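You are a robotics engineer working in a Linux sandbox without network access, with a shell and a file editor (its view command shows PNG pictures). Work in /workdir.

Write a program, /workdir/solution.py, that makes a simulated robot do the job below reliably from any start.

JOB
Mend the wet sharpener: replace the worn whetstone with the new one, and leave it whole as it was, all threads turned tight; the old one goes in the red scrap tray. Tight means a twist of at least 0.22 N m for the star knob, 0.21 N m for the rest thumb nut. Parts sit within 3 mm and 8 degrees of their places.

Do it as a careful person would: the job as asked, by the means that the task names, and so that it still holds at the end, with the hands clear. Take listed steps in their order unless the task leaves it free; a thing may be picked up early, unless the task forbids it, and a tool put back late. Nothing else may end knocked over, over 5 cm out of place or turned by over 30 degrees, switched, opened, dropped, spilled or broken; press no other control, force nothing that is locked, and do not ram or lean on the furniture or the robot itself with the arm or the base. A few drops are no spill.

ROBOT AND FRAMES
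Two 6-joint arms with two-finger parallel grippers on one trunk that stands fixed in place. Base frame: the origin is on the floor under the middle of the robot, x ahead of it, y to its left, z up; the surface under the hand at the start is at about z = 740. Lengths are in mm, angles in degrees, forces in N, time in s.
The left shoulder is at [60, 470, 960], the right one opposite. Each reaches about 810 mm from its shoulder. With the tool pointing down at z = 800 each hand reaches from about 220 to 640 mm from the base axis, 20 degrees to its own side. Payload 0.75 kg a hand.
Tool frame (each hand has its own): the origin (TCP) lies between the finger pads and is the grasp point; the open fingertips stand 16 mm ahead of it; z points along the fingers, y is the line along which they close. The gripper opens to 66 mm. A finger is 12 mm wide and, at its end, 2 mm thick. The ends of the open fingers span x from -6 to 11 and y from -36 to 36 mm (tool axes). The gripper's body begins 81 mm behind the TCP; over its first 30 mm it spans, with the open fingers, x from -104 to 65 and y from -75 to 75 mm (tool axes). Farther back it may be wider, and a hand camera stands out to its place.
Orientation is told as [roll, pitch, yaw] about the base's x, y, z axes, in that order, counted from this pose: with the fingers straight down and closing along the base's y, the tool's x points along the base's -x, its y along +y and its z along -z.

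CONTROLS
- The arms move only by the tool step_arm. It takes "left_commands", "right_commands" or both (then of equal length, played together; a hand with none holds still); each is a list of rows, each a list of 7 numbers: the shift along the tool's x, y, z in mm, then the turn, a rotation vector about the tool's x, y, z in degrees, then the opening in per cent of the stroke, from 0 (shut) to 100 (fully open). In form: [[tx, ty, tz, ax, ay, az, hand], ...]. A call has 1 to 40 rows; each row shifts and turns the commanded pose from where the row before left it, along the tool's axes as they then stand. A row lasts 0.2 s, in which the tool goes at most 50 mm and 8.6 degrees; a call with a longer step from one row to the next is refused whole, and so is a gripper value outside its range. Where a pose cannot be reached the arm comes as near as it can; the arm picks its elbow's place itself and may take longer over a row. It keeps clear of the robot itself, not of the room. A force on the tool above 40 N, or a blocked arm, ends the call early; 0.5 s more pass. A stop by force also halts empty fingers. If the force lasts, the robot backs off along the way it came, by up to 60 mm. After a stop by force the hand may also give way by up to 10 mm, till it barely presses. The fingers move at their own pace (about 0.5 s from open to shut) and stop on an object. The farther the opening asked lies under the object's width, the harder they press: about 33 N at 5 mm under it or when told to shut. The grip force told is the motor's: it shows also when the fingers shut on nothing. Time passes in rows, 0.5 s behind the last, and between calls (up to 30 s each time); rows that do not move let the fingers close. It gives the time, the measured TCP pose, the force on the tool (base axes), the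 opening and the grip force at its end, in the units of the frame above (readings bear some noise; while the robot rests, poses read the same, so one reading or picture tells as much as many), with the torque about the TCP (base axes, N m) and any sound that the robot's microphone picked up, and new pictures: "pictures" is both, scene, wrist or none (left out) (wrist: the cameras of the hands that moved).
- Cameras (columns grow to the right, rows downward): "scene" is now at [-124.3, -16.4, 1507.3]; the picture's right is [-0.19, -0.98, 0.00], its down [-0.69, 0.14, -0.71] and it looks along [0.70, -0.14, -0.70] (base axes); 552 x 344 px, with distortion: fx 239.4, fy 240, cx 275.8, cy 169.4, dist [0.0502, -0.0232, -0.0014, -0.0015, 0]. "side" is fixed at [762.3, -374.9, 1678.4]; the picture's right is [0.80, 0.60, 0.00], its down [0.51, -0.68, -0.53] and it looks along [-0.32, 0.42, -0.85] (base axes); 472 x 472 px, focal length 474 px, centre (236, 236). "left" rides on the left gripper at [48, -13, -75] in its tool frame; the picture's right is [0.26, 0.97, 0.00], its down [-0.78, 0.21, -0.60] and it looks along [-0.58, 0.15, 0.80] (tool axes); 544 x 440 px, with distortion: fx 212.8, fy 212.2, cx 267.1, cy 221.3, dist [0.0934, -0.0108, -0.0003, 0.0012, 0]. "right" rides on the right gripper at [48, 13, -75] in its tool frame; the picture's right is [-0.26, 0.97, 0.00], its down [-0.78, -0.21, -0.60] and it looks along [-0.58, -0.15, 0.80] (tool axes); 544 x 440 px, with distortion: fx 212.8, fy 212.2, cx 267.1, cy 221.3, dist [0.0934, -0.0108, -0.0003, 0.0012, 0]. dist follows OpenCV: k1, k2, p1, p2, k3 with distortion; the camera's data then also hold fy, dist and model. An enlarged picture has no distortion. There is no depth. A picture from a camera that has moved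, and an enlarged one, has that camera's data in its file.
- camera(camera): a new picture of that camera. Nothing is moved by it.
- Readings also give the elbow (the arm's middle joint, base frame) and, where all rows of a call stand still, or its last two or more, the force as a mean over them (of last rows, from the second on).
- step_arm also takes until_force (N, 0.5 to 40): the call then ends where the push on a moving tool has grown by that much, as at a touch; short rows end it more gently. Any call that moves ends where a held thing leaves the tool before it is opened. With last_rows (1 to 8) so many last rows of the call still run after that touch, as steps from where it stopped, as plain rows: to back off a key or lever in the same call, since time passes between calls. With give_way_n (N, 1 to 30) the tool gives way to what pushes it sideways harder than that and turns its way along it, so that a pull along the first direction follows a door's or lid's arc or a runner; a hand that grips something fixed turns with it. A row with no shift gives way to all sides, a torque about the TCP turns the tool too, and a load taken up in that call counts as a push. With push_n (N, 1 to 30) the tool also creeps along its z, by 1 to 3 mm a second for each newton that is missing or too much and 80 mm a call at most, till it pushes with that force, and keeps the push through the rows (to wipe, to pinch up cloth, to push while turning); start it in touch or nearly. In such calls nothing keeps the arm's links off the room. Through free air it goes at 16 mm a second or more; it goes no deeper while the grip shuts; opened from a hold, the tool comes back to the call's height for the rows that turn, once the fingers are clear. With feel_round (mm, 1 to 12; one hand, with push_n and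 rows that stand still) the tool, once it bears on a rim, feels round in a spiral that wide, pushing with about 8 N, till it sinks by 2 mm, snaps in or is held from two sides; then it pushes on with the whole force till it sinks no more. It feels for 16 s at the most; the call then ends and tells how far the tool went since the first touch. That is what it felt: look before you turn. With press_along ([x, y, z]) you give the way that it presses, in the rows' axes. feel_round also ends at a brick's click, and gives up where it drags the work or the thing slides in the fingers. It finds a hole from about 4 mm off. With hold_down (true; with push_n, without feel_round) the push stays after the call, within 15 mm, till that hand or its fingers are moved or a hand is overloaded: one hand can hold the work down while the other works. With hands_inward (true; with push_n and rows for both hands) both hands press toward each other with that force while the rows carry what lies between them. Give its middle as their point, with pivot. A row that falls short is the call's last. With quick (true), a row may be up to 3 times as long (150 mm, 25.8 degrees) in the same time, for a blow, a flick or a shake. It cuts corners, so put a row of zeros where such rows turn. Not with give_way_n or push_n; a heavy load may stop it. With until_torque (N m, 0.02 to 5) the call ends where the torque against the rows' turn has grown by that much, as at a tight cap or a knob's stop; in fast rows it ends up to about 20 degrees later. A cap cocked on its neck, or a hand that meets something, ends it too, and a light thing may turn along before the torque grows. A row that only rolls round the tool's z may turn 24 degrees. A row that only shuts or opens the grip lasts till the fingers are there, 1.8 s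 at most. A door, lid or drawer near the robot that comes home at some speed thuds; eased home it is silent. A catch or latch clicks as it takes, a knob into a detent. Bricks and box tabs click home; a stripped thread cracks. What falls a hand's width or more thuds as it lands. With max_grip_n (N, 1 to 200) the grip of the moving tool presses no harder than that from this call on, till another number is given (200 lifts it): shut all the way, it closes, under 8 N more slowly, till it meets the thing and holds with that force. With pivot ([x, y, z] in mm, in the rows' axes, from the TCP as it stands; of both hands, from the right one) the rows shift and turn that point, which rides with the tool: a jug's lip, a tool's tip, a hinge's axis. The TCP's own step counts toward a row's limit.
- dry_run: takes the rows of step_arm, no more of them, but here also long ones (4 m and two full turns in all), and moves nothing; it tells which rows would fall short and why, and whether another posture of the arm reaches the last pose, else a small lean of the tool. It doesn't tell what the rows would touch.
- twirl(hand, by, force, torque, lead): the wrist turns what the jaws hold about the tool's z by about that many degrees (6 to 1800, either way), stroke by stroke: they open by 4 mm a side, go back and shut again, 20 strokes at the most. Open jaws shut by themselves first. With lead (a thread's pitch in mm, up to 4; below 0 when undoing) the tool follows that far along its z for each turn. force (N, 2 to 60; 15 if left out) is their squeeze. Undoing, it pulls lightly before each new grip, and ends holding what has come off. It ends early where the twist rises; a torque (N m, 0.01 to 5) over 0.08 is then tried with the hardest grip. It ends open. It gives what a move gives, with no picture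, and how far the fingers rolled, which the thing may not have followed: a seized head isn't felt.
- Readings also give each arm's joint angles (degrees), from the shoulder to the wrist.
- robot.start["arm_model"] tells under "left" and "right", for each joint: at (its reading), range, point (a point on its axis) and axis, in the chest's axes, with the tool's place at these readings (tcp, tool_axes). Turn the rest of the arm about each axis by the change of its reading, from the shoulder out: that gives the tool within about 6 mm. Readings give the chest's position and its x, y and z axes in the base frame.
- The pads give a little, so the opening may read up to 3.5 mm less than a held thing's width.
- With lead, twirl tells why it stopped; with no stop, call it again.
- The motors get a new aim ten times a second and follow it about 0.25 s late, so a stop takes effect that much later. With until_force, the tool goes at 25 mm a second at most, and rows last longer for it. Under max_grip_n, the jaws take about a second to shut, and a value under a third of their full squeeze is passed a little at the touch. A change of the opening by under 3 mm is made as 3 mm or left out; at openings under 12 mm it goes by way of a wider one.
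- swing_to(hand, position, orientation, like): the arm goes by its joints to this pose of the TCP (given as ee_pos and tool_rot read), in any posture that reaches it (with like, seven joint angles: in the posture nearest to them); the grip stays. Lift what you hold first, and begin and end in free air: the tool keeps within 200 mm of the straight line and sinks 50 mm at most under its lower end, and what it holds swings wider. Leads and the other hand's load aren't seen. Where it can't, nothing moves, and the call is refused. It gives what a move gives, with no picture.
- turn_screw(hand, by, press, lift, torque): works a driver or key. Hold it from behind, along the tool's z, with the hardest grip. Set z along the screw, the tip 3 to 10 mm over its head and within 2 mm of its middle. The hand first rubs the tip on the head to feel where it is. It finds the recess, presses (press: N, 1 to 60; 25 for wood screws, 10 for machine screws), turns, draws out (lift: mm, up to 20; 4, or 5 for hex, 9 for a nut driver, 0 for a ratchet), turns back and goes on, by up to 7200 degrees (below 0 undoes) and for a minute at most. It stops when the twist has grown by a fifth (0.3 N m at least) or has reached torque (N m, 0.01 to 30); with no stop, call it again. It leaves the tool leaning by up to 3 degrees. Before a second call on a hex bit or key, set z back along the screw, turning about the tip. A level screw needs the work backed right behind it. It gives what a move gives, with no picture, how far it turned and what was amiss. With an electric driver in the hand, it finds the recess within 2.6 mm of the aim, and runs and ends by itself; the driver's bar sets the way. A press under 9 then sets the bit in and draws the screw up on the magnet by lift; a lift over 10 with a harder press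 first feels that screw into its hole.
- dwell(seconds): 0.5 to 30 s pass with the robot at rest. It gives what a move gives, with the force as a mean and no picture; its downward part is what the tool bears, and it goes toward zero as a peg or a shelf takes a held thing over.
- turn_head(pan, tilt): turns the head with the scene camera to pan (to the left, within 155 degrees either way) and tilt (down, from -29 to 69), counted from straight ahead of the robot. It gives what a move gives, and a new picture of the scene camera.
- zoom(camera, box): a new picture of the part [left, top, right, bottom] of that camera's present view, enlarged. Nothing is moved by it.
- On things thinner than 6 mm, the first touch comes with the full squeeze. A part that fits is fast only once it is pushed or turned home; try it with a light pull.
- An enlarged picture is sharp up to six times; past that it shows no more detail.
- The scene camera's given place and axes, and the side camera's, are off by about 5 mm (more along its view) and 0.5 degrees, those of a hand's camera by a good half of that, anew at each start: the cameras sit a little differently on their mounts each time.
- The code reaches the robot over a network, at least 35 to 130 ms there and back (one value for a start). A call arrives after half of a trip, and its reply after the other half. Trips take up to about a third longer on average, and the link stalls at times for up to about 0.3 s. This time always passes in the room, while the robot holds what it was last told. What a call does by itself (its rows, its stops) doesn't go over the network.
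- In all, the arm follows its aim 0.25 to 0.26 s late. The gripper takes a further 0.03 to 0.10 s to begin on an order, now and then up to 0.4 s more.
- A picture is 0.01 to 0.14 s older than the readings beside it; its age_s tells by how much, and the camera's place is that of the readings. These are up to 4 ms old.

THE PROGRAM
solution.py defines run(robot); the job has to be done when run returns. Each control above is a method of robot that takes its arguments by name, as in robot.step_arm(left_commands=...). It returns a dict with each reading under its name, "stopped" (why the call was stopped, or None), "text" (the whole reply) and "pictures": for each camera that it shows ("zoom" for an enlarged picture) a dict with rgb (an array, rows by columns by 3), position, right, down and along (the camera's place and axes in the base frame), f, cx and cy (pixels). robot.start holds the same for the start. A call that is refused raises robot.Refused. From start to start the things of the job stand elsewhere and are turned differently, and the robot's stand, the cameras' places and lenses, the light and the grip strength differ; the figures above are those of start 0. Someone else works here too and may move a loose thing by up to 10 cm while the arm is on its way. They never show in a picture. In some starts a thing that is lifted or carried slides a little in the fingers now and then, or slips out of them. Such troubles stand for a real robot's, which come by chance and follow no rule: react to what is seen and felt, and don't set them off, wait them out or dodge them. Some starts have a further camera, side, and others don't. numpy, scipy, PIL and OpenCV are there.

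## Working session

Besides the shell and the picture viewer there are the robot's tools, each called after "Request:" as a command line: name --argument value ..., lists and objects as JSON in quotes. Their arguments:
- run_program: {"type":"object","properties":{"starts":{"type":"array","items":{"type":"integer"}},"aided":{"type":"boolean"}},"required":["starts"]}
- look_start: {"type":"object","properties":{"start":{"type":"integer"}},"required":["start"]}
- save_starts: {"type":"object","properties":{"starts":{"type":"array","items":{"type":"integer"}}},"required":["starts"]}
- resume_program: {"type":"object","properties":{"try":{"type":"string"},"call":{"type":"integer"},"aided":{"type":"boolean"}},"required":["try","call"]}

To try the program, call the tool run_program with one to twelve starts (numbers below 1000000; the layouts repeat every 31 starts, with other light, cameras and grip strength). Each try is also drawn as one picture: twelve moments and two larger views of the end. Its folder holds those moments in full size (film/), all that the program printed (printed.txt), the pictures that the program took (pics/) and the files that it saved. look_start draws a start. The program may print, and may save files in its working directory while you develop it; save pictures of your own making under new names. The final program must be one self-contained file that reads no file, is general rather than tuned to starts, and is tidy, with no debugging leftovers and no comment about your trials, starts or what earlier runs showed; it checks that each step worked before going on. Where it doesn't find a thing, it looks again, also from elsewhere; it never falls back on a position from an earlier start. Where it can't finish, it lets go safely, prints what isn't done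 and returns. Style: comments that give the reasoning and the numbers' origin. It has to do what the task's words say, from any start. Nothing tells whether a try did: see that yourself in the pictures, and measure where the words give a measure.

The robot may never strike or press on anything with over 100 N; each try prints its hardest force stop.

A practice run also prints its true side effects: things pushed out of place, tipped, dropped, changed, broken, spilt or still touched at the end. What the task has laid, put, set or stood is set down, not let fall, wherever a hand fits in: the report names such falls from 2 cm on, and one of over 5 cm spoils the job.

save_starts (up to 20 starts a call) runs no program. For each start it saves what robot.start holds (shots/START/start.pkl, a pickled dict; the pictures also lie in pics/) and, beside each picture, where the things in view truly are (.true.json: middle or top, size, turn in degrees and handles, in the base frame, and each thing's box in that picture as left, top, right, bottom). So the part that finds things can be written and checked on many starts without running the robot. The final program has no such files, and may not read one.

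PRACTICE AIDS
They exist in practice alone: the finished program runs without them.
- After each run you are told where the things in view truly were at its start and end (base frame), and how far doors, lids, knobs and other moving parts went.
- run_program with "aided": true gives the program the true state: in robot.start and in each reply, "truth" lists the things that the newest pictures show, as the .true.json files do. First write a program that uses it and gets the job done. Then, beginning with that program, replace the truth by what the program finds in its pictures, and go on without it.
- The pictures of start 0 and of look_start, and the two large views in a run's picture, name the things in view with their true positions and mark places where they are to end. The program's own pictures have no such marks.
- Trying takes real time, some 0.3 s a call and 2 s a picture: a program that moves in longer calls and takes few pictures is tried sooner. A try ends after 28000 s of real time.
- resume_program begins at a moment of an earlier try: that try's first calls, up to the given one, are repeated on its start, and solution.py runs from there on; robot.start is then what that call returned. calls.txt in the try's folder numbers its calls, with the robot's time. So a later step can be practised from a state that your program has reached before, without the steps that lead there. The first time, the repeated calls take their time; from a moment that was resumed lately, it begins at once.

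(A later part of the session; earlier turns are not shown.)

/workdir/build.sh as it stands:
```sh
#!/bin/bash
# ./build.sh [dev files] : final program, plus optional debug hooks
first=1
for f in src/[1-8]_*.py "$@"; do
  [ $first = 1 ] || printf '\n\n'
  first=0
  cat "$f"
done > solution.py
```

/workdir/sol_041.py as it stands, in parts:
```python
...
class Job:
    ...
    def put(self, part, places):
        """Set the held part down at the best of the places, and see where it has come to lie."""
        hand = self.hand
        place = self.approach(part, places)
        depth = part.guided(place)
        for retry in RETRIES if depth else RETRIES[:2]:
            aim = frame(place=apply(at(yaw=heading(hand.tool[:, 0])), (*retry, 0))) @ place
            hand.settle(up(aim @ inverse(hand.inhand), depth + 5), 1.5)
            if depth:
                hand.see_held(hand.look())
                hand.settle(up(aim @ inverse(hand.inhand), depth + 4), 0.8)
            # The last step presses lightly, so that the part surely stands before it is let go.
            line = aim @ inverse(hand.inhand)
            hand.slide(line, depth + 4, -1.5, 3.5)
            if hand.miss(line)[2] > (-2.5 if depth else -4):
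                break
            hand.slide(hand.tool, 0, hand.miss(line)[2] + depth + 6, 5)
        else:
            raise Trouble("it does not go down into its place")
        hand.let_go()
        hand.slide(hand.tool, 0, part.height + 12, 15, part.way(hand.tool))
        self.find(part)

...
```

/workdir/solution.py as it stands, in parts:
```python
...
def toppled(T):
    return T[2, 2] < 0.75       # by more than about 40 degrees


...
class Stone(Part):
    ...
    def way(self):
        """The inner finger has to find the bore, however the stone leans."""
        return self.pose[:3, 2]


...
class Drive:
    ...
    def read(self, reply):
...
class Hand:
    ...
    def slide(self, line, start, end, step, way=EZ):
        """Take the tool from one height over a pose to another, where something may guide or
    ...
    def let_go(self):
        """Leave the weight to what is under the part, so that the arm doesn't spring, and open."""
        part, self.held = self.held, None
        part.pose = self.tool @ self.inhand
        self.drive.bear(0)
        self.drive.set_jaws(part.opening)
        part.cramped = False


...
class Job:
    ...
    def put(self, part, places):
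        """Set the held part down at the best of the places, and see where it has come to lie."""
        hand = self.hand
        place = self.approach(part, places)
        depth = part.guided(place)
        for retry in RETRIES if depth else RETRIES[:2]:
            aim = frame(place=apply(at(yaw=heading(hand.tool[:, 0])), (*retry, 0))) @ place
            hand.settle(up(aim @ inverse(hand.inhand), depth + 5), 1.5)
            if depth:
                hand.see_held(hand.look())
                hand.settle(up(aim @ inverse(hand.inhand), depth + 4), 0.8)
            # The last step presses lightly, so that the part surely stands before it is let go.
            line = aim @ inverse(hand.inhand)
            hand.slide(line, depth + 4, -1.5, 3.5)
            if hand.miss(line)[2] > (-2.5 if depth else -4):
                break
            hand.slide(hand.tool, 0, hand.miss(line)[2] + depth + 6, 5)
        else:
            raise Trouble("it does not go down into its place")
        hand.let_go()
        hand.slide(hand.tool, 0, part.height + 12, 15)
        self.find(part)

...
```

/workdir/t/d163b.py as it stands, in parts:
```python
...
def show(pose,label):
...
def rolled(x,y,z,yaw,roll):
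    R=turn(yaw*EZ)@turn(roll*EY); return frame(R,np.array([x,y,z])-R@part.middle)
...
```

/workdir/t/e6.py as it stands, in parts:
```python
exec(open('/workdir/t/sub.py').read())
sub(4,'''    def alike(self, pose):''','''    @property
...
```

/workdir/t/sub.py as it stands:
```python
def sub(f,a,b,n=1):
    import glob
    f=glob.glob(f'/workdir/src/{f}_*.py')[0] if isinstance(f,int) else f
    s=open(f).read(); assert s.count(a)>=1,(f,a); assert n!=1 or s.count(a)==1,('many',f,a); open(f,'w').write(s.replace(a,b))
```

```bash
cd /workdir; cat src/6_hand.py
```

```text
class Hand:
    """An arm that moves in the sharpener's frame, calibrated by its own camera.

    The calibration has 18 numbers: the errors of the six joint readings, of the camera's mount
    (shift and turn) and of the sharpener's place before the robot (shift and turn).
    """

    REACH = 593         # from shoulder to wrist; at 606 the arm is straight and cannot steer
    EASY = 575          # farther out, each row's jitter lets the hand bob by several mm

    def __init__(self, robot, side, bench):
        self.drive, self.bench = Drive(robot, side), bench
        self.arm = self.drive.arm
        self.mount = inverse(self.arm.pose(self.drive.q)) @ View(robot.start["pictures"][side]).told
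        self.errors = np.zeros(18)
        self.doubt = variances(3 * [1], 3 * [2], 3 * [3], 3 * [0.5], 3 * [10], 0.2, 0.2, 1)
        self.knows_fingers = self.calibrated = False
        # The part in the hand, and its pose in the tool's frame: as gripped, and as last seen.
        self.held = self.gripped = self.inhand = None

    # ---- where the hand is

    def base(self, errors):
        return shifted(self.bench.robot_base, errors[12:], ORIGIN)

    def pose_at(self, q, errors):
        return self.base(errors) @ self.arm.pose(q + errors[:6])

    def eye(self, errors):
        return shifted(self.mount, errors[6:12], self.mount[:3, 3])

    def camera(self, errors):
        return self.pose_at(self.drive.q, errors) @ self.eye(errors)

    @property
    def tool(self):
        return self.pose_at(self.drive.q, self.errors)

    @property
    def point(self):
        """The point of the tool that has to be exact: a held part's base, else the pads."""
        return self.inhand[:3, 3] if self.held else PADS

    def joints(self, tool):
        q = self.arm.joints(inverse(self.base(self.errors)) @ tool) - self.errors[:6]
        return (q + 180) % 360 - 180

    def wrist(self, tool):
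        return self.arm.wrist(inverse(self.base(self.errors)) @ tool)

    def within_reach(self, tool):
        """The pose, leaned toward the shoulder by as much as the arm needs to get there. Each
        degree gives 3.5 mm. Threads bear about 3 degrees, so from 2 on the arm stretches too."""
        axis = self.bench.robot_base[:3, :3] @ unit(np.cross(self.wrist(tool), EZ))
        pivot = apply(tool, self.point)
        reach = self.REACH + np.clip(0.7 * (length(self.wrist(tool)) - self.REACH - 7), 0, 7)
        for _ in range(60):
            excess = length(self.wrist(tool)) - reach
            if excess < 0.05:
                break
            tool = shifted(tool, np.r_[ORIGIN, axis * min(excess / 3.5, 3)], pivot)
        return tool

    def strain(self, tool, part, rise, reliefs):
        """How awkward it is to hold the part with the tool there and to lift it by rise; infinite
        if that is out of reach, or if the hand would come too near to something."""
        slack = 3 if self.held else 0       # a grip never comes out quite as it was planned
        stretch = length(self.wrist(up(tool, rise)))
        radius = length((self.wrist(tool) + self.arm.shoulder)[:2])
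        # A lean makes up for 12 mm of reach; near the base's axis the wrist would meet the trunk.
        if stretch > self.REACH + 12 + slack or radius < 265:
            return np.inf
        tool = self.within_reach(tool) if stretch > self.REACH else tool
        q, points = self.joints(tool), apply(up(tool, slack), hand_points(part.opening))
        blocked, *near = (relief.clearance(points) < 0 for relief in reliefs)
        if blocked or np.minimum(q - self.arm.LOW, self.arm.HIGH - q).min() < 8 - slack:
            return np.inf
        # The camera looks along the tool's -x, and had best face the sharpener.
        averted = 1 + unit(tool[:2, 0]) @ unit((MIDDLE - tool[:3, 3])[:2])
        cramped = max(0, 260 - length(self.wrist(tool)[:2])) / 15
        # A finger in a stone's bore cannot keep far from the spindle, but should miss it.
        grazing = 8 - length(points[points[:, 2] < SPINDLE_TOP + slack, :2]).min(initial=8)
        return (tilt(tool) / 10 + 1.2 * averted + 3 * sum(near) + cramped + abs(q[5]) / 200
                + max(0, stretch - 550) / 20 + max(0, stretch - self.REACH) + grazing / 3)

    # ---- looking

    def riders(self):
        """The fingers and what they hold."""
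        held = [Body(self.held.shapes, self.inhand)] if self.held else []
        return [body.moved(self.tool) for body in [fingers(self.drive.gap), *held]]

    def learn(self, predict, seen, noise):
        """Correct the calibration by a pose that was seen; predict gives it for any errors."""
        before = self.errors
        for _ in range(2):
            expected = predict(self.errors)
            slope = np.transpose([offset(predict(self.errors + 0.01 * e), expected) / 0.01
                                  for e in np.eye(18)])
            self.errors, doubt = kalman(before, self.doubt, slope, offset(seen, expected)
                                        + slope @ (self.errors - before), noise)
        self.doubt = doubt

    def see_fingers(self, view):
        """The fingertips fix the camera's place on the gripper."""
        view.pose = self.eye(self.errors)
        # Glints show edges within the black fingers that could be taken for their outline.
        view.lab[..., 0] = np.maximum(view.lab[..., 0], 22)
        shifts = [frame(place=p) for p in lattice(*3 * [spaced(-12, 12, 1.5)])]
        pose, found = fit(view, finger_ends(self.drive.gap), [], shifts,
                          variances(3 * [3], 3 * [0.02]))
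        if found.share > 0.7:
            def pads(camera):
                return frame(place=apply(inverse(camera), PADS))
            self.learn(lambda errors: pads(self.eye(errors)), pads(inverse(pose) @ view.pose),
                       variances(0.2, 0.2, 0.3, 3 * [1]))
            self.knows_fingers = True

    def look(self):
        """Take a picture, and calibrate the hand by what it shows of the sharpener."""
        picture = self.drive.picture()
        if not self.knows_fingers and not self.held:
            self.see_fingers(View(picture))
        view = View(picture)
        # The errors change a little with the posture.
        self.doubt += variances(6 * [0.03], np.zeros(6), 3 * [0.2], ORIGIN)
        view.pose = self.camera(self.errors)
        landmarks = self.bench.landmarks()
        others = self.riders() + [p for p in self.bench.lying(self.held) if p not in landmarks]
        if self.calibrated:
            found = aim_camera(view, landmarks, others, 0, variances(3 * [3], 3 * [1]))
        else:
            found = aim_camera(view, landmarks, others, 7, variances(3 * [8], 3 * [2]))
        if found.share > 0.55 and found.count > 60:
            self.learn(self.camera, view.pose, found.covariance + variances(3 * [0.15], 3 * [0.04]))
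            self.calibrated = True
        view.pose = self.camera(self.errors)
        return view

    def see_held(self, view):
        """Find how the part sits in the fingers. One picture tells its distance badly, so it is
        taken to be where it was gripped, unless it has clearly slid down or swivelled."""
        if not self.holds():
            raise Trouble(f"the {self.held.name} has slipped out of the fingers")
        tool, axes = self.tool, np.kron(np.eye(2), self.tool[:3, :3])
        body = Body(self.held.shapes, tool @ self.gripped)
        firm = axes @ variances(0.7, 0.4, 0.7, 0.7, 1, 2 if self.held.tight else 1) @ axes.T

        def trial(changes, covariance):
            moves = [shifted(np.eye(4), change, apply(tool, PADS)) for change in changes]
            return fit(view, body, self.riders()[:1], moves, covariance)

        pose, found = trial(lattice([0], [0], spaced(-9, 1.5, 1.5), [0], [0], [0]),
                            firm + variances(0, 0, 4, ORIGIN))
        if found.share < 0.55:
            changes = lattice(spaced(-6, 6, 1.5), [0], spaced(-3, 9, 1.5), [0],
                              spaced(-12, 12, 4), [0])
            other, loose = trial(changes @ axes.T, axes @ variances(4, 1, 5, 2, 8, 3) @ axes.T)
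            if loose.share > 0.75:
                pose, found = other, loose
        if found.share < 0.45:      # it may not stand out against a shadow
            return
        if apart(pose, body.pose, 3, 4):
            self.gripped = inverse(tool) @ pose
        else:
            pose, _ = trial([np.zeros(6)], firm)
        self.inhand = inverse(tool) @ pose

    # ---- moving

    def straight(self, start, goal, step):
        """Joint angles along a straight line, eased at both ends; step is the top speed per row."""
        change, pivot = offset(goal, start, self.point), apply(start, self.point)
        count = max(length(change[:3]) / step, length(change[3:]) / 6)
        return [self.joints(self.within_reach(shifted(start, share * change, pivot)))
                for share in eased(count)]

    def move(self, goal, step=12, free=True):
        self.drive.follow(self.straight(self.tool, goal, step), free)

    def miss(self, goal):
        return offset(self.within_reach(goal), self.tool, self.point)

    def settle(self, goal, tolerance):
        """Go to a pose in free air, and correct till the point is that near to its place."""
        far = 0
        for _ in range(8):
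            miss = self.miss(goal)
            # Height and lean matter less, and a stretched arm cannot keep them any better.
            if length(miss[:2]) < tolerance and abs(miss[2]) < 2.2 and length(miss[3:]) < 1.2:
                return
            far = far + 1 if length(miss[:3]) > 5 else 0
            if far > 4:
                raise Trouble("something holds the hand back")
            self.move(goal, step=6)

    def slide(self, line, start, end, step, way=EZ):
        """Take the tool from one height over a pose to another, where something may guide or
        stop its load. Tells whether it kept up; 3.5 mm of lag press with about 10 N."""
        for goal in (up(line, height, way) for height in spaced(start, end, step)[1:]):
            for _ in range(3):      # jitter alone can leave it behind, but not time after time
                self.move(goal, step=3, free=False)
                if np.sign(end - start) * self.miss(goal)[:3] @ way < 3.5:
                    break
            else:
                return False
        return True

    def travel(self, goal):
        """Go up, across and straight down to the goal, as low as clears everything."""
        start, relief = self.tool, self.bench.relief(self.held, 14, [SPINDLE])
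        points = hand_points(self.drive.gap if self.held else Drive.STROKE)
        if self.held:
            points = np.vstack([points, apply(self.inhand, self.held.points)])
        for level in np.arange(min(start[2, 3], goal[2, 3]), 400, 10):
            here, there = (up(T, max(0, level - T[2, 3])) for T in (start, goal))
            a, b = (self.joints(self.within_reach(T)) for T in (here, there))
            count = max(length(there[:3, 3] - here[:3, 3]) / 40, np.abs(b - a)[3:].max() / 8)
            across = [a + share * (b - a) for share in eased(count)]
            if all(relief.clearance(apply(self.pose_at(q, self.errors), points)) > 12
                   for q in across):
                self.drive.follow(self.straight(start, here, 25) + across)
                if there[2, 3] > goal[2, 3]:
                    self.move(goal, step=20)
                return
        raise GiveUp("there is no free way for the hand")

    def withdraw(self):
        self.travel(self.pose_at(self.arm.idle, self.errors))

    # ---- holding

    def shut_on(self, part):
        self.drive.set_jaws(0)
        if abs(self.drive.gap - part.width) > 3.5:
            self.drive.set_jaws(part.opening)
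            raise Trouble(f"the fingers missed the {part.name}")

    def take(self, part, grip):
        self.shut_on(part)
        self.gripped = self.inhand = inverse(self.tool) @ part.pose
        self.gripped[1, 3] = inverse(grip)[1, 3]        # the pads have centred it
        self.held, part.untouched, part.fallen = part, False, False
        self.drive.bear(part.weight, apply(self.inhand, part.middle))

    def holds(self):
        return self.held and abs(self.drive.gap - self.held.width) < 5

    def let_go(self):
        """Leave the weight to what is under the part, so that the arm doesn't spring, and open."""
        part, self.held = self.held, None
        part.pose = self.tool @ self.inhand
        self.drive.bear(0)
        self.drive.set_jaws(part.opening)
        part.fallen, part.cramped = toppled(part.pose), False
```

```bash
cd /workdir; python3 - <<'E'
exec(open('t/sub.py').read())
sub(6,'part.fallen, part.cramped = toppled(part.pose), False','part.cramped = False')
sub(8,'hand.slide(hand.tool, 0, part.height + 12, 15, part.way(hand.tool))','hand.slide(hand.tool, 0, part.height + 12, 15)')
E
./build.sh; cp solution.py sol_041.py; head -20 t/common.py
cat > t/d163c.py <<'E'
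exec(open('/workdir/t/d163b.py').read().split("if sys.argv[1]=='a'")[0])
for r in (-44,-38,-20): show(rolled(-28.5,-82,98,65,r),f'163 {r}')
E
(time python3 t/d163c.py) 2>&1 | tail; ls runs/038_start163/pics | tail -12
```

```text
import sys,pickle,json,time,glob,os
sys.dont_write_bytecode=True
exec(''.join(open(f).read() for f in sorted(glob.glob('/workdir/'+os.environ.get('SRC','src')+'/[1-8]_*.py'))))
from PIL import Image,ImageDraw
np.set_printoptions(precision=2,suppress=True,linewidth=200)
def draw(rgb,view,bodies,others=(),zoom=2,col=(255,0,255),im=None):
    if im is None: im=cv2.resize(rgb,None,fx=zoom,fy=zoom,interpolation=cv2.INTER_CUBIC)
    o=Outline(view,bodies,list(others),spacing=3)
    for u,t in zip(o.pixels,o.tones):
        q=np.round((u+.5)*zoom-.5).astype(int); im[max(q[1],0):q[1]+max(1,int(zoom)//2+1),max(q[0],0):q[0]+max(1,int(zoom)//2+1)]=col if t.any() else (0,255,255)
    return im
def sheet(ims,cols,out='/workdir/v/a.png',labels=None):
    w=max(i.shape[1] for i in ims);h=max(i.shape[0] for i in ims); W=Image.new('RGB',(w*cols,h*((len(ims)+cols-1)//cols)))
    for k,i in enumerate(ims):
        i=Image.fromarray(i)
        if labels: ImageDraw.Draw(i).text((4,4),str(labels[k]),fill=(255,255,0))
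        W.paste(i,(k%cols*w,k//cols*h))
    W.save(out)
def start(n):
    s=pickle.load(open(f'/workdir/shots/{n}/start.pkl','rb')); T=json.load(open(f'/workdir/shots/{n}/pics/000_side.true.json'))['things']
163 -44 over True cr False right grip at [  0.  -21.   15.5] z [ 0.  0. -1.] tool z [ 0.29  0.63 -0.72] place [ -50. -248.    0.] -90 0 tool z there [ 0.  0. -1.] 9
163 -38 over True cr False right grip at [  0.  -21.   15.5] z [ 0.  0. -1.] tool z [ 0.26  0.56 -0.79] place [ -50. -248.    0.] -90 0 tool z there [ 0.  0. -1.] 6
163 -20 over False cr True right grip at [  0.  -21.   15.5] z [ 0.  0. -1.] tool z [ 0.14  0.31 -0.94] place [ -48. -275.    0.] -90 0 tool z there [ 0.  0. -1.] 2

real	0m18.342s
user	0m18.726s
sys	0m0.264s
365_right.json
365_right.png
369_right.json
369_right.png
372_right.json
372_right.png
376_right.json
376_right.png
380_right.json
380_right.png
384_right.json
384_right.png
```

```bash
cd /workdir; cat dev/watch.py; grep -n -i "wall\|cap" dev/*.py | head; cmp solution.py sol_041.py && echo plain041; awk 'length>100' solution.py | wc -l; python3 -m pyflakes solution.py 2>&1 | head
```

```text
@wrap(Job,'plan')
def _(old,job,part,places):
    t=_time.process_time(); c=old(job,part,places)
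    if toppled(part.pose) or part.cramped or c is None or _time.process_time()-t>3: say('  plan',part.name,'cpu',round(_time.process_time()-t),'CRAMPED' if part.cramped else '','lie',part.pose[2,:3],c and (c[0].drive.side,(part.pose@c[1])[:3,2],c[1][:3,2]))
    return c
@wrap(Bench,'candidates')
def _(old,b,view,part,centre,span,*a,**k):
    t=_time.process_time(); f=old(b,view,part,centre,span,*a,**k); seen=[]
    for pose,m in f:
        if len(seen)<3 and not any(abs(pose[2,2]-p[2,2])<.3 and length((pose-p)[:3,3])<6 for p,_ in seen): seen.append((pose,m))
    if part.name not in('scrap tray','new stone') or part.pose is None or span[0]<100: say('  cands',part.name,'cpu',round(_time.process_time()-t),[(round(merit(s)),round(float(s[1].share),2),s[0][:3,3].round().tolist(),round(np.degrees(np.arccos(np.clip(s[0][2,2],-1,1))))) for s in seen],'TRUE',[((np.array(t['centre'])-D.origin).round().tolist(),t['tilt']) for t in D.truth if t['name']==NAMES[part.name] and 'centre' in t])
    return f
dev/arm1.py:223:def wall(yaw,pitch,side,z=15):
dev/e10.py:9:        G=S.T@wall(yaw,pitch,side,z+5); a.grip=50/.66; travel(a,up(G,30),120)
dev/e10.py:11:        G=S.T@wall(yaw,pitch,side,z+5); approach(a,G,swing=3); a.look(); a.jaws(0); j.tell('left'); j.truth('new')
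dev/e9.py:9:    S=P['worn']; G=S.T@wall(-34,0,-1); say(G[:3,3],b.stretch(G))
dev/exp_rest.py:1:UNTIL=None; VERB=0; WALL=2150
dev/hooks.py:6:RESUME=None; UNTIL=None; VERB=0; WALL=4200
dev/hooks.py:15:            if _time.time()-D.t0>WALL: say('WALL CAP'); raise Halt
dev/hooks.py:114:    say('=====',i,words,'t',D.t,'wall',round(_time.time()-D.t0),'cpu',round(_time.process_time())); return old(job,words,*a)
dev/hooks.py:125:    print('END t',D.t,'wall',round(_time.time()-D.t0),'cpu',round(_time.process_time())); _pk.dump(D.log,open('log.pkl','wb')); _pk.dump(D.moves,open('moves.pkl','wb'))
dev/old_solution.py:495:def wall(yaw,pitch,side,z=15):
plain041
0
python3.13: No module named pyflakes
```

Request:
run_program --starts '[163,176,177,178,179,180,181,182,183,184,185,186]'

```text
start 163: the program ran to its end; ended at 1602 s after 967 calls; force stops 0; side effects: none; picture: runs/041_start163/film.png
truly, at the start (base frame, mm): new whetstone middle [550.0, 225.0, 774.0], turned -90.0 degrees; stone flange middle [465.0, -50.0, 864.0], turned -90.0 degrees; tool rest middle [418.0, -50.0, 874.0], turned -90.0 degrees; drip feeder middle [557.0, -50.0, 891.0], turned -90.0 degrees; star knob middle [465.0, -50.0, 881.0], turned -90.0 degrees; rest thumb nut middle [418.0, 45.0, 881.0], turned -90.0 degrees; rest thumb nut middle [418.0, -145.0, 881.0], turned -90.0 degrees; worn whetstone middle [465.0, -50.0, 847.0], turned -90.0 degrees; red scrap tray top [535.0, -325.0, 756.0], turned 90.0 degrees; wet sharpener middle [490.0, -50.0, 820.0], turned -90.0 degrees; red scrap tray middle [535.0, -325.0, 763.0], turned -90.0 degrees; sharpener board middle [495.0, -50.0, 752.0], turned -90.0 degrees
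truly, at the end (base frame, mm): new whetstone middle [465.0, -50.0, 847.0], turned -45.0 degrees; stone flange middle [465.0, -50.0, 864.0], turned -120.0 degrees; tool rest middle [418.0, -50.0, 874.0], turned -90.0 degrees; drip feeder middle [557.0, -50.0, 891.0], turned -90.0 degrees; star knob middle [465.0, -50.0, 881.0], turned -38.0 degrees; rest thumb nut middle [418.0, 45.0, 881.0], turned -62.0 degrees; rest thumb nut middle [418.0, -145.0, 881.0], turned 20.0 degrees; worn whetstone middle [535.0, -325.0, 766.0], turned -44.0 degrees; red scrap tray top [535.0, -325.0, 756.0], turned 90.0 degrees; green boot sock middle [525.0, 608.0, 743.0], its own corners (two of the hem, then the upper outer ends) [[353.0, 653.0, 746.0], [526.0, 522.0, 741.0], [713.0, 616.0, 742.0], [674.0, 686.0, 745.0]], the middle of its top edge [512.0, 620.0, 742.0], 100% lying open; green boot sock middle [525.0, 736.0, 743.0], its own corners (two of the hem, then the upper outer ends) [[353.0, 781.0, 746.0], [526.0, 650.0, 741.0], [713.0, 744.0, 742.0], [674.0, 814.0, 745.0]], the middle of its top edge [512.0, 748.0, 742.0], 100% lying open; red scrap tray middle [535.0, -325.0, 763.0], turned -90.0 degrees
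Trying to take off the left thumb nut: stopped in row 8 (left hand): the held thing left the tool; the commanded pose is now the measured one.

start 176: the program ran to its end; ended at 1570 s after 919 calls; force stops 0; side effects: none; picture: runs/041_start176/film.png
truly, at the start (base frame, mm): new whetstone middle [500.0, 175.0, 774.0], turned -90.0 degrees; stone flange middle [415.0, -100.0, 864.0], turned -90.0 degrees; tool rest middle [368.0, -100.0, 874.0], turned -90.0 degrees; drip feeder middle [507.0, -100.0, 891.0], turned -90.0 degrees; star knob middle [415.0, -100.0, 881.0], turned -90.0 degrees; rest thumb nut middle [368.0, -5.0, 881.0], turned -90.0 degrees; rest thumb nut middle [368.0, -195.0, 881.0], turned -90.0 degrees; worn whetstone middle [415.0, -100.0, 847.0], turned -90.0 degrees; red scrap tray top [485.0, -375.0, 756.0], turned 90.0 degrees; wet sharpener middle [440.0, -100.0, 820.0], turned -90.0 degrees; sharpener board middle [445.0, -100.0, 752.0], turned -90.0 degrees
truly, at the end (base frame, mm): new whetstone middle [415.0, -99.0, 847.0], turned -31.0 degrees; stone flange middle [415.0, -99.0, 864.0], turned 122.0 degrees; tool rest middle [368.0, -101.0, 874.0], turned -90.0 degrees; drip feeder middle [507.0, -100.0, 891.0], turned -90.0 degrees; star knob middle [415.0, -100.0, 881.0], turned -54.0 degrees; rest thumb nut middle [368.0, -5.0, 881.0], turned -47.0 degrees; rest thumb nut middle [368.0, -195.0, 881.0], turned -53.0 degrees; worn whetstone middle [487.0, -375.0, 766.0], turned -30.0 degrees; red scrap tray top [485.0, -375.0, 756.0], turned 90.0 degrees; green boot sock middle [475.0, 558.0, 743.0], its own corners (two of the hem, then the upper outer ends) [[303.0, 603.0, 746.0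], [476.0, 472.0, 741.0], [663.0, 566.0, 742.0], [624.0, 637.0, 745.0]], the middle of its top edge [462.0, 570.0, 742.0], 100% lying open; red scrap tray middle [485.0, -375.0, 763.0], turned -90.0 degrees; green boot sock middle [475.0, 686.0, 743.0], its own corners (two of the hem, then the upper outer ends) [[303.0, 731.0, 746.0], [476.0, 600.0, 741.0], [663.0, 694.0, 742.0], [624.0, 765.0, 745.0]], the middle of its top edge [462.0, 698.0, 742.0], 100% lying open

start 177: the program ran to its end; ended at 1488 s after 914 calls; force stops 0; side effects: none; picture: runs/041_start177/film.png
truly, at the start (base frame, mm): new whetstone middle [500.0, 325.0, 774.0], turned -90.0 degrees; stone flange middle [415.0, 50.0, 864.0], turned -90.0 degrees; tool rest middle [368.0, 50.0, 874.0], turned -90.0 degrees; drip feeder middle [507.0, 50.0, 891.0], turned -90.0 degrees; star knob middle [415.0, 50.0, 881.0], turned -90.0 degrees; rest thumb nut middle [368.0, 145.0, 881.0], turned -90.0 degrees; rest thumb nut middle [368.0, -45.0, 881.0], turned -90.0 degrees; worn whetstone middle [415.0, 50.0, 847.0], turned -90.0 degrees; red scrap tray top [485.0, -225.0, 756.0], turned 90.0 degrees; wet sharpener middle [440.0, 50.0, 820.0], turned -90.0 degrees; sharpener board middle [445.0, 50.0, 752.0], turned -90.0 degrees; red scrap tray middle [485.0, -225.0, 763.0], turned -90.0 degrees
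truly, at the end (base frame, mm): new whetstone middle [415.0, 50.0, 847.0], turned -31.0 degrees; stone flange middle [415.0, 50.0, 864.0], turned -89.0 degrees; tool rest middle [368.0, 50.0, 874.0], turned -90.0 degrees; drip feeder middle [506.0, 51.0, 891.0], turned -90.0 degrees; star knob middle [415.0, 50.0, 881.0], turned -108.0 degrees; rest thumb nut middle [368.0, 145.0, 881.0], turned -39.0 degrees; rest thumb nut middle [368.0, -45.0, 881.0], turned 120.0 degrees; worn whetstone middle [486.0, -223.0, 766.0], turned -29.0 degrees; red scrap tray top [485.0, -225.0, 756.0], turned 90.0 degrees; green boot sock middle [475.0, 708.0, 743.0], its own corners (two of the hem, then the upper outer ends) [[303.0, 753.0, 746.0], [476.0, 622.0, 741.0], [663.0, 716.0, 742.0], [624.0, 786.0, 745.0]], the middle of its top edge [462.0, 720.0, 742.0], 100% lying open

start 178: the program ran to its end; ended at 1652 s after 1021 calls; force stops 0; side effects: none; picture: runs/041_start178/film.png
truly, at the start (base frame, mm): new whetstone middle [550.0, 175.0, 774.0], turned -90.0 degrees; stone flange middle [465.0, -100.0, 864.0], turned -90.0 degrees; tool rest middle [418.0, -100.0, 874.0], turned -90.0 degrees; drip feeder middle [557.0, -100.0, 891.0], turned -90.0 degrees; star knob middle [465.0, -100.0, 881.0], turned -90.0 degrees; rest thumb nut middle [418.0, -5.0, 881.0], turned -90.0 degrees; rest thumb nut middle [418.0, -195.0, 881.0], turned -90.0 degrees; worn whetstone middle [465.0, -100.0, 847.0], turned -90.0 degrees; red scrap tray top [535.0, -375.0, 756.0], turned 90.0 degrees; red scrap tray middle [535.0, -375.0, 763.0], turned -90.0 degrees; wet sharpener middle [490.0, -100.0, 820.0], turned -90.0 degrees; sharpener board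 middle [495.0, -100.0, 752.0], turned -90.0 degrees; sharpener leaflet middle [788.0, -164.0, 873.0], turned -84.0 degrees
truly, at the end (base frame, mm): new whetstone middle [464.0, -101.0, 847.0], turned -47.0 degrees; stone flange middle [465.0, -101.0, 864.0], turned -92.0 degrees; tool rest middle [418.0, -101.0, 874.0], turned -90.0 degrees; drip feeder middle [557.0, -101.0, 891.0], turned -90.0 degrees; star knob middle [465.0, -100.0, 881.0], turned -38.0 degrees; rest thumb nut middle [418.0, -5.0, 881.0], turned -64.0 degrees; rest thumb nut middle [418.0, -195.0, 881.0], turned -41.0 degrees; worn whetstone middle [535.0, -376.0, 766.0], turned -29.0 degrees; red scrap tray top [535.0, -375.0, 756.0], turned 90.0 degrees; green boot sock middle [525.0, 558.0, 743.0], its own corners (two of the hem, then the upper outer ends) [[353.0, 603.0, 746.0], [526.0, 472.0, 741.0], [713.0, 566.0, 742.0], [674.0, 636.0, 745.0]], the middle of its top edge [512.0, 570.0, 742.0], 100% lying open; red scrap tray middle [535.0, -375.0, 763.0], turned -90.0 degrees; green boot sock middle [525.0, 686.0, 743.0], its own corners (two of the hem, then the upper outer ends) [[353.0, 731.0, 746.0], [526.0, 600.0, 741.0], [713.0, 694.0, 742.0], [674.0, 764.0, 745.0]], the middle of its top edge [512.0, 698.0, 742.0], 100% lying open
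Trying to fit and tighten the star knob: the fingers came down on something.

start 179: the program ran to its end; ended at 1558 s after 916 calls; force stops 0; side effects: none; picture: runs/041_start179/film.png
truly, at the start (base frame, mm): new whetstone middle [450.0, 225.0, 774.0], turned -90.0 degrees; stone flange middle [365.0, -50.0, 864.0], turned -90.0 degrees; tool rest middle [318.0, -50.0, 874.0], turned -90.0 degrees; drip feeder middle [457.0, -50.0, 891.0], turned -90.0 degrees; star knob middle [365.0, -50.0, 881.0], turned -90.0 degrees; rest thumb nut middle [318.0, 45.0, 881.0], turned -90.0 degrees; rest thumb nut middle [318.0, -145.0, 881.0], turned -90.0 degrees; worn whetstone middle [365.0, -50.0, 847.0], turned -90.0 degrees; red scrap tray top [435.0, -325.0, 756.0], turned 90.0 degrees; wet sharpener middle [390.0, -50.0, 820.0], turned -90.0 degrees; sharpener board middle [395.0, -50.0, 752.0], turned -90.0 degrees; red scrap tray middle [435.0, -325.0, 763.0], turned -90.0 degrees
truly, at the end (base frame, mm): new whetstone middle [365.0, -50.0, 847.0], turned -32.0 degrees; stone flange middle [365.0, -50.0, 864.0], turned -91.0 degrees; tool rest middle [318.0, -50.0, 874.0], turned -90.0 degrees; drip feeder middle [457.0, -49.0, 891.0], turned -90.0 degrees; star knob middle [365.0, -50.0, 881.0], turned -37.0 degrees; rest thumb nut middle [318.0, 45.0, 881.0], turned -47.0 degrees; rest thumb nut middle [318.0, -145.0, 881.0], turned 21.0 degrees; worn whetstone middle [437.0, -325.0, 766.0], turned -29.0 degrees; red scrap tray top [435.0, -325.0, 756.0], turned 90.0 degrees; green boot sock middle [425.0, 608.0, 743.0], its own corners (two of the hem, then the upper outer ends) [[253.0, 653.0, 746.0], [426.0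, 522.0, 741.0], [613.0, 616.0, 742.0], [574.0, 687.0, 745.0]], the middle of its top edge [412.0, 620.0, 742.0], 100% lying open; red scrap tray middle [435.0, -325.0, 763.0], turned -90.0 degrees; green boot sock middle [425.0, 736.0, 743.0], its own corners (two of the hem, then the upper outer ends) [[253.0, 781.0, 746.0], [426.0, 650.0, 741.0], [613.0, 744.0, 742.0], [574.0, 815.0, 745.0]], the middle of its top edge [412.0, 748.0, 742.0], 100% lying open

start 180: the program ran to its end; ended at 1683 s after 966 calls; force stops 0; side effects: none; picture: runs/041_start180/film.png
truly, at the start (base frame, mm): new whetstone middle [500.0, 375.0, 774.0], turned -90.0 degrees; stone flange middle [415.0, 100.0, 864.0], turned -90.0 degrees; tool rest middle [368.0, 100.0, 874.0], turned -90.0 degrees; drip feeder middle [507.0, 100.0, 891.0], turned -90.0 degrees; star knob middle [415.0, 100.0, 881.0], turned -90.0 degrees; rest thumb nut middle [368.0, 195.0, 881.0], turned -90.0 degrees; rest thumb nut middle [368.0, 5.0, 881.0], turned -90.0 degrees; worn whetstone middle [415.0, 100.0, 847.0], turned -90.0 degrees; red scrap tray top [485.0, -175.0, 756.0], turned 90.0 degrees; wet sharpener middle [440.0, 100.0, 820.0], turned -90.0 degrees; sharpener board middle [445.0, 100.0, 752.0], turned -90.0 degrees; red scrap tray middle [485.0, -175.0, 763.0], turned -90.0 degrees
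truly, at the end (base frame, mm): new whetstone middle [414.0, 100.0, 847.0], turned -31.0 degrees; stone flange middle [415.0, 100.0, 864.0], turned 60.0 degrees; tool rest middle [368.0, 101.0, 874.0], turned -90.0 degrees; drip feeder middle [507.0, 100.0, 891.0], turned -90.0 degrees; star knob middle [415.0, 100.0, 881.0], turned -109.0 degrees; rest thumb nut middle [368.0, 195.0, 881.0], turned -64.0 degrees; rest thumb nut middle [368.0, 5.0, 881.0], turned -62.0 degrees; worn whetstone middle [483.0, -175.0, 766.0], turned -32.0 degrees; red scrap tray top [485.0, -175.0, 756.0], turned 90.0 degrees; green boot sock middle [475.0, 758.0, 743.0], its own corners (two of the hem, then the upper outer ends) [[303.0, 803.0, 746.0], [476.0, 672.0, 741.0], [663.0, 766.0, 742.0], [624.0, 836.0, 745.0]], the middle of its top edge [462.0, 770.0, 742.0], 100% lying open
Trying to fit the tool rest: the fingers missed the tool rest.

start 181: the program ran to its end; ended at 1510 s after 951 calls; force stops 0; side effects: none; picture: runs/041_start181/film.png
truly, at the start (base frame, mm): new whetstone middle [550.0, 225.0, 774.0], turned -90.0 degrees; stone flange middle [465.0, -50.0, 864.0], turned -90.0 degrees; tool rest middle [418.0, -50.0, 874.0], turned -90.0 degrees; drip feeder middle [557.0, -50.0, 891.0], turned -90.0 degrees; star knob middle [465.0, -50.0, 881.0], turned -90.0 degrees; rest thumb nut middle [418.0, 45.0, 881.0], turned -90.0 degrees; rest thumb nut middle [418.0, -145.0, 881.0], turned -90.0 degrees; worn whetstone middle [465.0, -50.0, 847.0], turned -90.0 degrees; red scrap tray top [535.0, -325.0, 756.0], turned 90.0 degrees; wet sharpener middle [490.0, -50.0, 820.0], turned -90.0 degrees; sharpener board middle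 [495.0, -50.0, 752.0], turned -90.0 degrees
truly, at the end (base frame, mm): new whetstone middle [465.0, -50.0, 847.0], turned -45.0 degrees; stone flange middle [465.0, -50.0, 864.0], turned -105.0 degrees; tool rest middle [418.0, -51.0, 874.0], turned -90.0 degrees; drip feeder middle [557.0, -50.0, 891.0], turned -90.0 degrees; star knob middle [465.0, -50.0, 881.0], turned -51.0 degrees; rest thumb nut middle [418.0, 45.0, 881.0], turned -48.0 degrees; rest thumb nut middle [418.0, -145.0, 881.0], turned -46.0 degrees; worn whetstone middle [537.0, -325.0, 766.0], turned -29.0 degrees; red scrap tray top [535.0, -325.0, 756.0], turned 90.0 degrees; green boot sock middle [525.0, 608.0, 743.0], its own corners (two of the hem, then the upper outer ends) [[353.0, 653.0, 746.0], [526.0, 522.0, 741.0], [713.0, 616.0, 742.0], [674.0, 687.0, 745.0]], the middle of its top edge [512.0, 620.0, 742.0], 100% lying open; red scrap tray middle [535.0, -325.0, 763.0], turned -90.0 degrees

start 182: the program ran to its end; ended at 1581 s after 911 calls; force stops 0; side effects: none; picture: runs/041_start182/film.png
truly, at the start (base frame, mm): new whetstone middle [450.0, 175.0, 774.0], turned -90.0 degrees; stone flange middle [365.0, -100.0, 864.0], turned -90.0 degrees; tool rest middle [318.0, -100.0, 874.0], turned -90.0 degrees; drip feeder middle [457.0, -100.0, 891.0], turned -90.0 degrees; star knob middle [365.0, -100.0, 881.0], turned -90.0 degrees; rest thumb nut middle [318.0, -5.0, 881.0], turned -90.0 degrees; rest thumb nut middle [318.0, -195.0, 881.0], turned -90.0 degrees; worn whetstone middle [365.0, -100.0, 847.0], turned -90.0 degrees; red scrap tray top [435.0, -375.0, 756.0], turned 90.0 degrees; wet sharpener middle [390.0,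 -100.0, 820.0], turned -90.0 degrees; sharpener board middle [395.0, -100.0, 752.0], turned -90.0 degrees; red scrap tray middle [435.0, -375.0, 763.0], turned -90.0 degrees
truly, at the end (base frame, mm): new whetstone middle [365.0, -101.0, 847.0], turned -32.0 degrees; stone flange middle [365.0, -100.0, 864.0], turned 120.0 degrees; tool rest middle [319.0, -99.0, 874.0], turned -90.0 degrees; drip feeder middle [457.0, -100.0, 891.0], turned -90.0 degrees; star knob middle [365.0, -100.0, 881.0], turned -50.0 degrees; rest thumb nut middle [318.0, -5.0, 881.0], turned -61.0 degrees; rest thumb nut middle [318.0, -195.0, 881.0], turned -120.0 degrees; worn whetstone middle [436.0, -376.0, 766.0], turned -30.0 degrees; red scrap tray top [435.0, -375.0, 756.0], turned 90.0 degrees; green boot sock middle [425.0, 558.0, 743.0], its own corners (two of the hem, then the upper outer ends) [[253.0, 603.0, 746.0], [426.0, 472.0, 741.0], [613.0, 566.0, 742.0], [574.0, 636.0, 745.0]], the middle of its top edge [412.0, 570.0, 742.0], 100% lying open; red scrap tray middle [435.0, -375.0, 763.0], turned -90.0 degrees; green boot sock middle [425.0, 686.0, 743.0], its own corners (two of the hem, then the upper outer ends) [[253.0, 731.0, 746.0], [426.0, 600.0, 741.0], [613.0, 694.0, 742.0], [574.0, 764.0, 745.0]], the middle of its top edge [412.0, 698.0, 742.0], 100% lying open

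start 183: the program ran to its end; ended at 1573 s after 981 calls; force stops 0; side effects: none; picture: runs/041_start183/film.png
truly, at the start (base frame, mm): new whetstone middle [550.0, 175.0, 774.0], turned -90.0 degrees; stone flange middle [465.0, -100.0, 864.0], turned -90.0 degrees; tool rest middle [418.0, -100.0, 874.0], turned -90.0 degrees; drip feeder middle [557.0, -100.0, 891.0], turned -90.0 degrees; star knob middle [465.0, -100.0, 881.0], turned -90.0 degrees; rest thumb nut middle [418.0, -5.0, 881.0], turned -90.0 degrees; rest thumb nut middle [418.0, -195.0, 881.0], turned -90.0 degrees; worn whetstone middle [465.0, -100.0, 847.0], turned -90.0 degrees; red scrap tray top [535.0, -375.0, 756.0], turned 90.0 degrees; wet sharpener middle [490.0, -100.0, 820.0], turned -90.0 degrees; sharpener board middle [495.0, -100.0, 752.0], turned -90.0 degrees
truly, at the end (base frame, mm): new whetstone middle [465.0, -101.0, 847.0], turned -45.0 degrees; stone flange middle [465.0, -100.0, 864.0], turned 120.0 degrees; tool rest middle [418.0, -100.0, 874.0], turned -90.0 degrees; drip feeder middle [557.0, -100.0, 891.0], turned -90.0 degrees; star knob middle [465.0, -100.0, 881.0], turned -37.0 degrees; rest thumb nut middle [418.0, -5.0, 881.0], turned -46.0 degrees; rest thumb nut middle [418.0, -195.0, 881.0], turned -46.0 degrees; worn whetstone middle [535.0, -377.0, 766.0], turned -28.0 degrees; red scrap tray top [535.0, -375.0, 756.0], turned 90.0 degrees; green boot sock middle [525.0, 558.0, 743.0], its own corners (two of the hem, then the upper outer ends) [[353.0, 603.0, 746.0], [526.0, 472.0, 741.0], [713.0, 566.0, 742.0], [674.0, 636.0, 745.0]], the middle of its top edge [512.0, 570.0, 742.0], 100% lying open; red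 scrap tray middle [535.0, -375.0, 763.0], turned -90.0 degrees; green boot sock middle [525.0, 686.0, 743.0], its own corners (two of the hem, then the upper outer ends) [[353.0, 731.0, 746.0], [526.0, 600.0, 741.0], [713.0, 694.0, 742.0], [674.0, 764.0, 745.0]], the middle of its top edge [512.0, 698.0, 742.0], 100% lying open

start 184: the program ran to its end; ended at 1538 s after 932 calls; force stops 0; side effects: none; picture: runs/041_start184/film.png
truly, at the start (base frame, mm): new whetstone middle [450.0, 325.0, 774.0], turned -90.0 degrees; stone flange middle [365.0, 50.0, 864.0], turned -90.0 degrees; tool rest middle [318.0, 50.0, 874.0], turned -90.0 degrees; drip feeder middle [457.0, 50.0, 891.0], turned -90.0 degrees; star knob middle [365.0, 50.0, 881.0], turned -90.0 degrees; rest thumb nut middle [318.0, 145.0, 881.0], turned -90.0 degrees; rest thumb nut middle [318.0, -45.0, 881.0], turned -90.0 degrees; worn whetstone middle [365.0, 50.0, 847.0], turned -90.0 degrees; red scrap tray top [435.0, -225.0, 756.0], turned 90.0 degrees; wet sharpener middle [390.0, 50.0, 820.0], turned -90.0 degrees; red scrap tray middle [435.0, -225.0, 763.0], turned -90.0 degrees; sharpener board middle [395.0, 50.0, 752.0], turned -90.0 degrees; sharpener leaflet middle [670.0, 133.0, 873.0], turned -93.0 degrees
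truly, at the end (base frame, mm): new whetstone middle [365.0, 50.0, 847.0], turned -32.0 degrees; stone flange middle [365.0, 50.0, 864.0], turned -89.0 degrees; tool rest middle [319.0, 50.0, 874.0], turned -90.0 degrees; drip feeder middle [456.0, 50.0, 891.0], turned -90.0 degrees; star knob middle [365.0, 50.0, 881.0], turned -38.0 degrees; rest thumb nut middle [318.0, 145.0, 881.0], turned -48.0 degrees; rest thumb nut middle [318.0, -45.0, 881.0], turned -120.0 degrees; worn whetstone middle [437.0, -224.0, 766.0], turned -43.0 degrees; red scrap tray top [435.0, -225.0, 756.0], turned 90.0 degrees; green boot sock middle [425.0, 708.0, 743.0], its own corners (two of the hem, then the upper outer ends) [[253.0, 753.0, 746.0], [426.0, 622.0, 741.0], [613.0, 716.0, 742.0], [574.0, 786.0, 745.0]], the middle of its top edge [412.0, 720.0, 742.0], 100% lying open

start 185: the program ran to its end; ended at 1612 s after 974 calls; force stops 0; side effects: none; picture: runs/041_start185/film.png
truly, at the start (base frame, mm): new whetstone middle [550.0, 125.0, 774.0], turned -90.0 degrees; stone flange middle [465.0, -150.0, 864.0], turned -90.0 degrees; tool rest middle [418.0, -150.0, 874.0], turned -90.0 degrees; drip feeder middle [557.0, -150.0, 891.0], turned -90.0 degrees; star knob middle [465.0, -150.0, 881.0], turned -90.0 degrees; rest thumb nut middle [418.0, -55.0, 881.0], turned -90.0 degrees; rest thumb nut middle [418.0, -245.0, 881.0], turned -90.0 degrees; worn whetstone middle [465.0, -150.0, 847.0], turned -90.0 degrees; red scrap tray top [535.0, -425.0, 756.0], turned 90.0 degrees; wet sharpener middle [490.0, -150.0, 820.0], turned -90.0 degrees; sharpener board middle [495.0, -150.0, 752.0], turned -90.0 degrees; red scrap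 tray middle [535.0, -425.0, 763.0], turned -90.0 degrees
truly, at the end (base frame, mm): new whetstone middle [465.0, -150.0, 847.0], turned -60.0 degrees; stone flange middle [465.0, -150.0, 864.0], turned 121.0 degrees; tool rest middle [419.0, -150.0, 874.0], turned -90.0 degrees; drip feeder middle [557.0, -150.0, 891.0], turned -90.0 degrees; star knob middle [465.0, -150.0, 881.0], turned -40.0 degrees; rest thumb nut middle [418.0, -55.0, 881.0], turned -65.0 degrees; rest thumb nut middle [418.0, -245.0, 881.0], turned -46.0 degrees; worn whetstone middle [537.0, -426.0, 766.0], turned -15.0 degrees; red scrap tray top [535.0, -425.0, 756.0], turned 90.0 degrees; green boot sock middle [525.0, 508.0, 743.0], its own corners (two of the hem, then the upper outer ends) [[353.0, 553.0, 746.0], [526.0, 422.0, 741.0], [713.0, 516.0, 742.0], [674.0, 586.0, 745.0]], the middle of its top edge [512.0, 520.0, 742.0], 100% lying open; red scrap tray middle [535.0, -425.0, 763.0], turned -90.0 degrees; green boot sock middle [525.0, 636.0, 743.0], its own corners (two of the hem, then the upper outer ends) [[353.0, 681.0, 746.0], [526.0, 550.0, 741.0], [713.0, 644.0, 742.0], [674.0, 714.0, 745.0]], the middle of its top edge [512.0, 648.0, 742.0], 100% lying open

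start 186: the program ran to its end; ended at 1603 s after 958 calls; force stops 0; side effects: none; picture: runs/041_start186/film.png
truly, at the start (base frame, mm): new whetstone middle [500.0, 325.0, 774.0], turned -90.0 degrees; stone flange middle [415.0, 50.0, 864.0], turned -90.0 degrees; tool rest middle [368.0, 50.0, 874.0], turned -90.0 degrees; drip feeder middle [507.0, 50.0, 891.0], turned -90.0 degrees; star knob middle [415.0, 50.0, 881.0], turned -90.0 degrees; rest thumb nut middle [368.0, 145.0, 881.0], turned -90.0 degrees; rest thumb nut middle [368.0, -45.0, 881.0], turned -90.0 degrees; worn whetstone middle [415.0, 50.0, 847.0], turned -90.0 degrees; red scrap tray top [485.0, -225.0, 756.0], turned 90.0 degrees; wet sharpener middle [440.0, 50.0, 820.0], turned -90.0 degrees; sharpener board middle [445.0, 50.0, 752.0], turned -90.0 degrees; red scrap tray middle [485.0, -225.0, 763.0], turned -90.0 degrees
truly, at the end (base frame, mm): new whetstone middle [415.0, 51.0, 847.0], turned -31.0 degrees; stone flange middle [415.0, 50.0, 864.0], turned -88.0 degrees; tool rest middle [369.0, 50.0, 874.0], turned -90.0 degrees; drip feeder middle [506.0, 51.0, 891.0], turned -90.0 degrees; star knob middle [415.0, 50.0, 881.0], turned -35.0 degrees; rest thumb nut middle [368.0, 145.0, 881.0], turned -154.0 degrees; rest thumb nut middle [368.0, -45.0, 881.0], turned -46.0 degrees; worn whetstone middle [486.0, -225.0, 766.0], turned -31.0 degrees; red scrap tray top [485.0, -225.0, 756.0], turned 90.0 degrees; green boot sock middle [475.0, 708.0, 743.0], its own corners (two of the hem, then the upper outer ends) [[303.0, 753.0, 746.0], [476.0, 622.0, 741.0], [663.0, 716.0, 742.0], [624.0, 786.0, 745.0]], the middle of its top edge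 [462.0, 720.0, 742.0], 100% lying open
Trying to fit the drip feeder: stopped in row 11 (left hand): the held thing left the tool; the commanded pose is now the measured one.
```

```bash
cd /workdir; cmp solution.py sol_041.py && echo same; ls runs/041_start178; for s in 163 176 177 178 179 180 181 182 183 184 185 186; do echo "== $s"; cat runs/041_start$s/printed.txt; done; sed -n 1,3p runs/041_start178/calls.txt | cut -c1-400; tail -30 runs/041_start178/calls.txt | cut -c1-300; ls t
```

```text
same
calls.txt
film
film.png
pics
printed.txt
solution.py
== 163
Trying to take off the left thumb nut: stopped in row 8 (left hand): the held thing left the tool; the commanded pose is now the measured one.
== 176
== 177
== 178
Trying to fit and tighten the star knob: the fingers came down on something.
== 179
== 180
Trying to fit the tool rest: the fingers missed the tool rest.
== 181
== 182
== 183
== 184
== 185
== 186
Trying to fit the drip feeder: stopped in row 11 (left hand): the held thing left the tool; the commanded pose is now the measured one.
1 7.2 s step_arm
2 11.4 s step_arm
3 12.7 s turn_head
992 1602.9 s step_arm
993 1604.2 s step_arm
994 1609.5 s step_arm
995 1610.5 s step_arm
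996 1612.5 s step_arm
997 1613.3 s step_arm
998 1614.2 s step_arm
999 1615.0 s step_arm
1000 1615.9 s step_arm
1001 1617.0 s step_arm
1002 1617.8 s step_arm
1003 1618.9 s step_arm
1004 1620.2 s step_arm
1005 1621.0 s step_arm
1006 1622.2 s step_arm
1007 1623.3 s step_arm
1008 1624.7 s step_arm
1009 1625.5 s step_arm
1010 1626.6 s step_arm
1011 1628.8 s step_arm
1012 1630.9 s step_arm
1013 1632.9 s step_arm
1014 1634.6 s step_arm
1015 1637.1 s step_arm
1016 1638.1 s step_arm
1017 1640.0 s step_arm
1018 1641.3 s step_arm
1019 1642.5 s step_arm
1020 1643.3 s step_arm
1021 1651.6 s step_arm
a.py
attitude.py
bob.py
cand.py
cases.py
clear.py
col.py
common.py
crops.py
d141.py
d147.py
d163.py
d163b.py
d163c.py
d163d.py
dur.py
e1.py
e2.py
e3.py
e4.py
e5.py
e6.py
false.py
fing.py
fing2.py
flip.py
flip2.py
fp.py
held.py
inhand.py
jumps.py
len.py
len2.py
load.py
loc.py
mask.py
moved.py
moves.py
mv.py
pics.py
plain.py
plan.py
ppics.py
rank.py
rank2.py
reach.py
reach2.py
replay.py
replay2.py
resid.py
rest.py
s128.py
scene.py
show.py
srch.py
srch2.py
sub.py
sweep.py
turnplan.py
unreach.py
```

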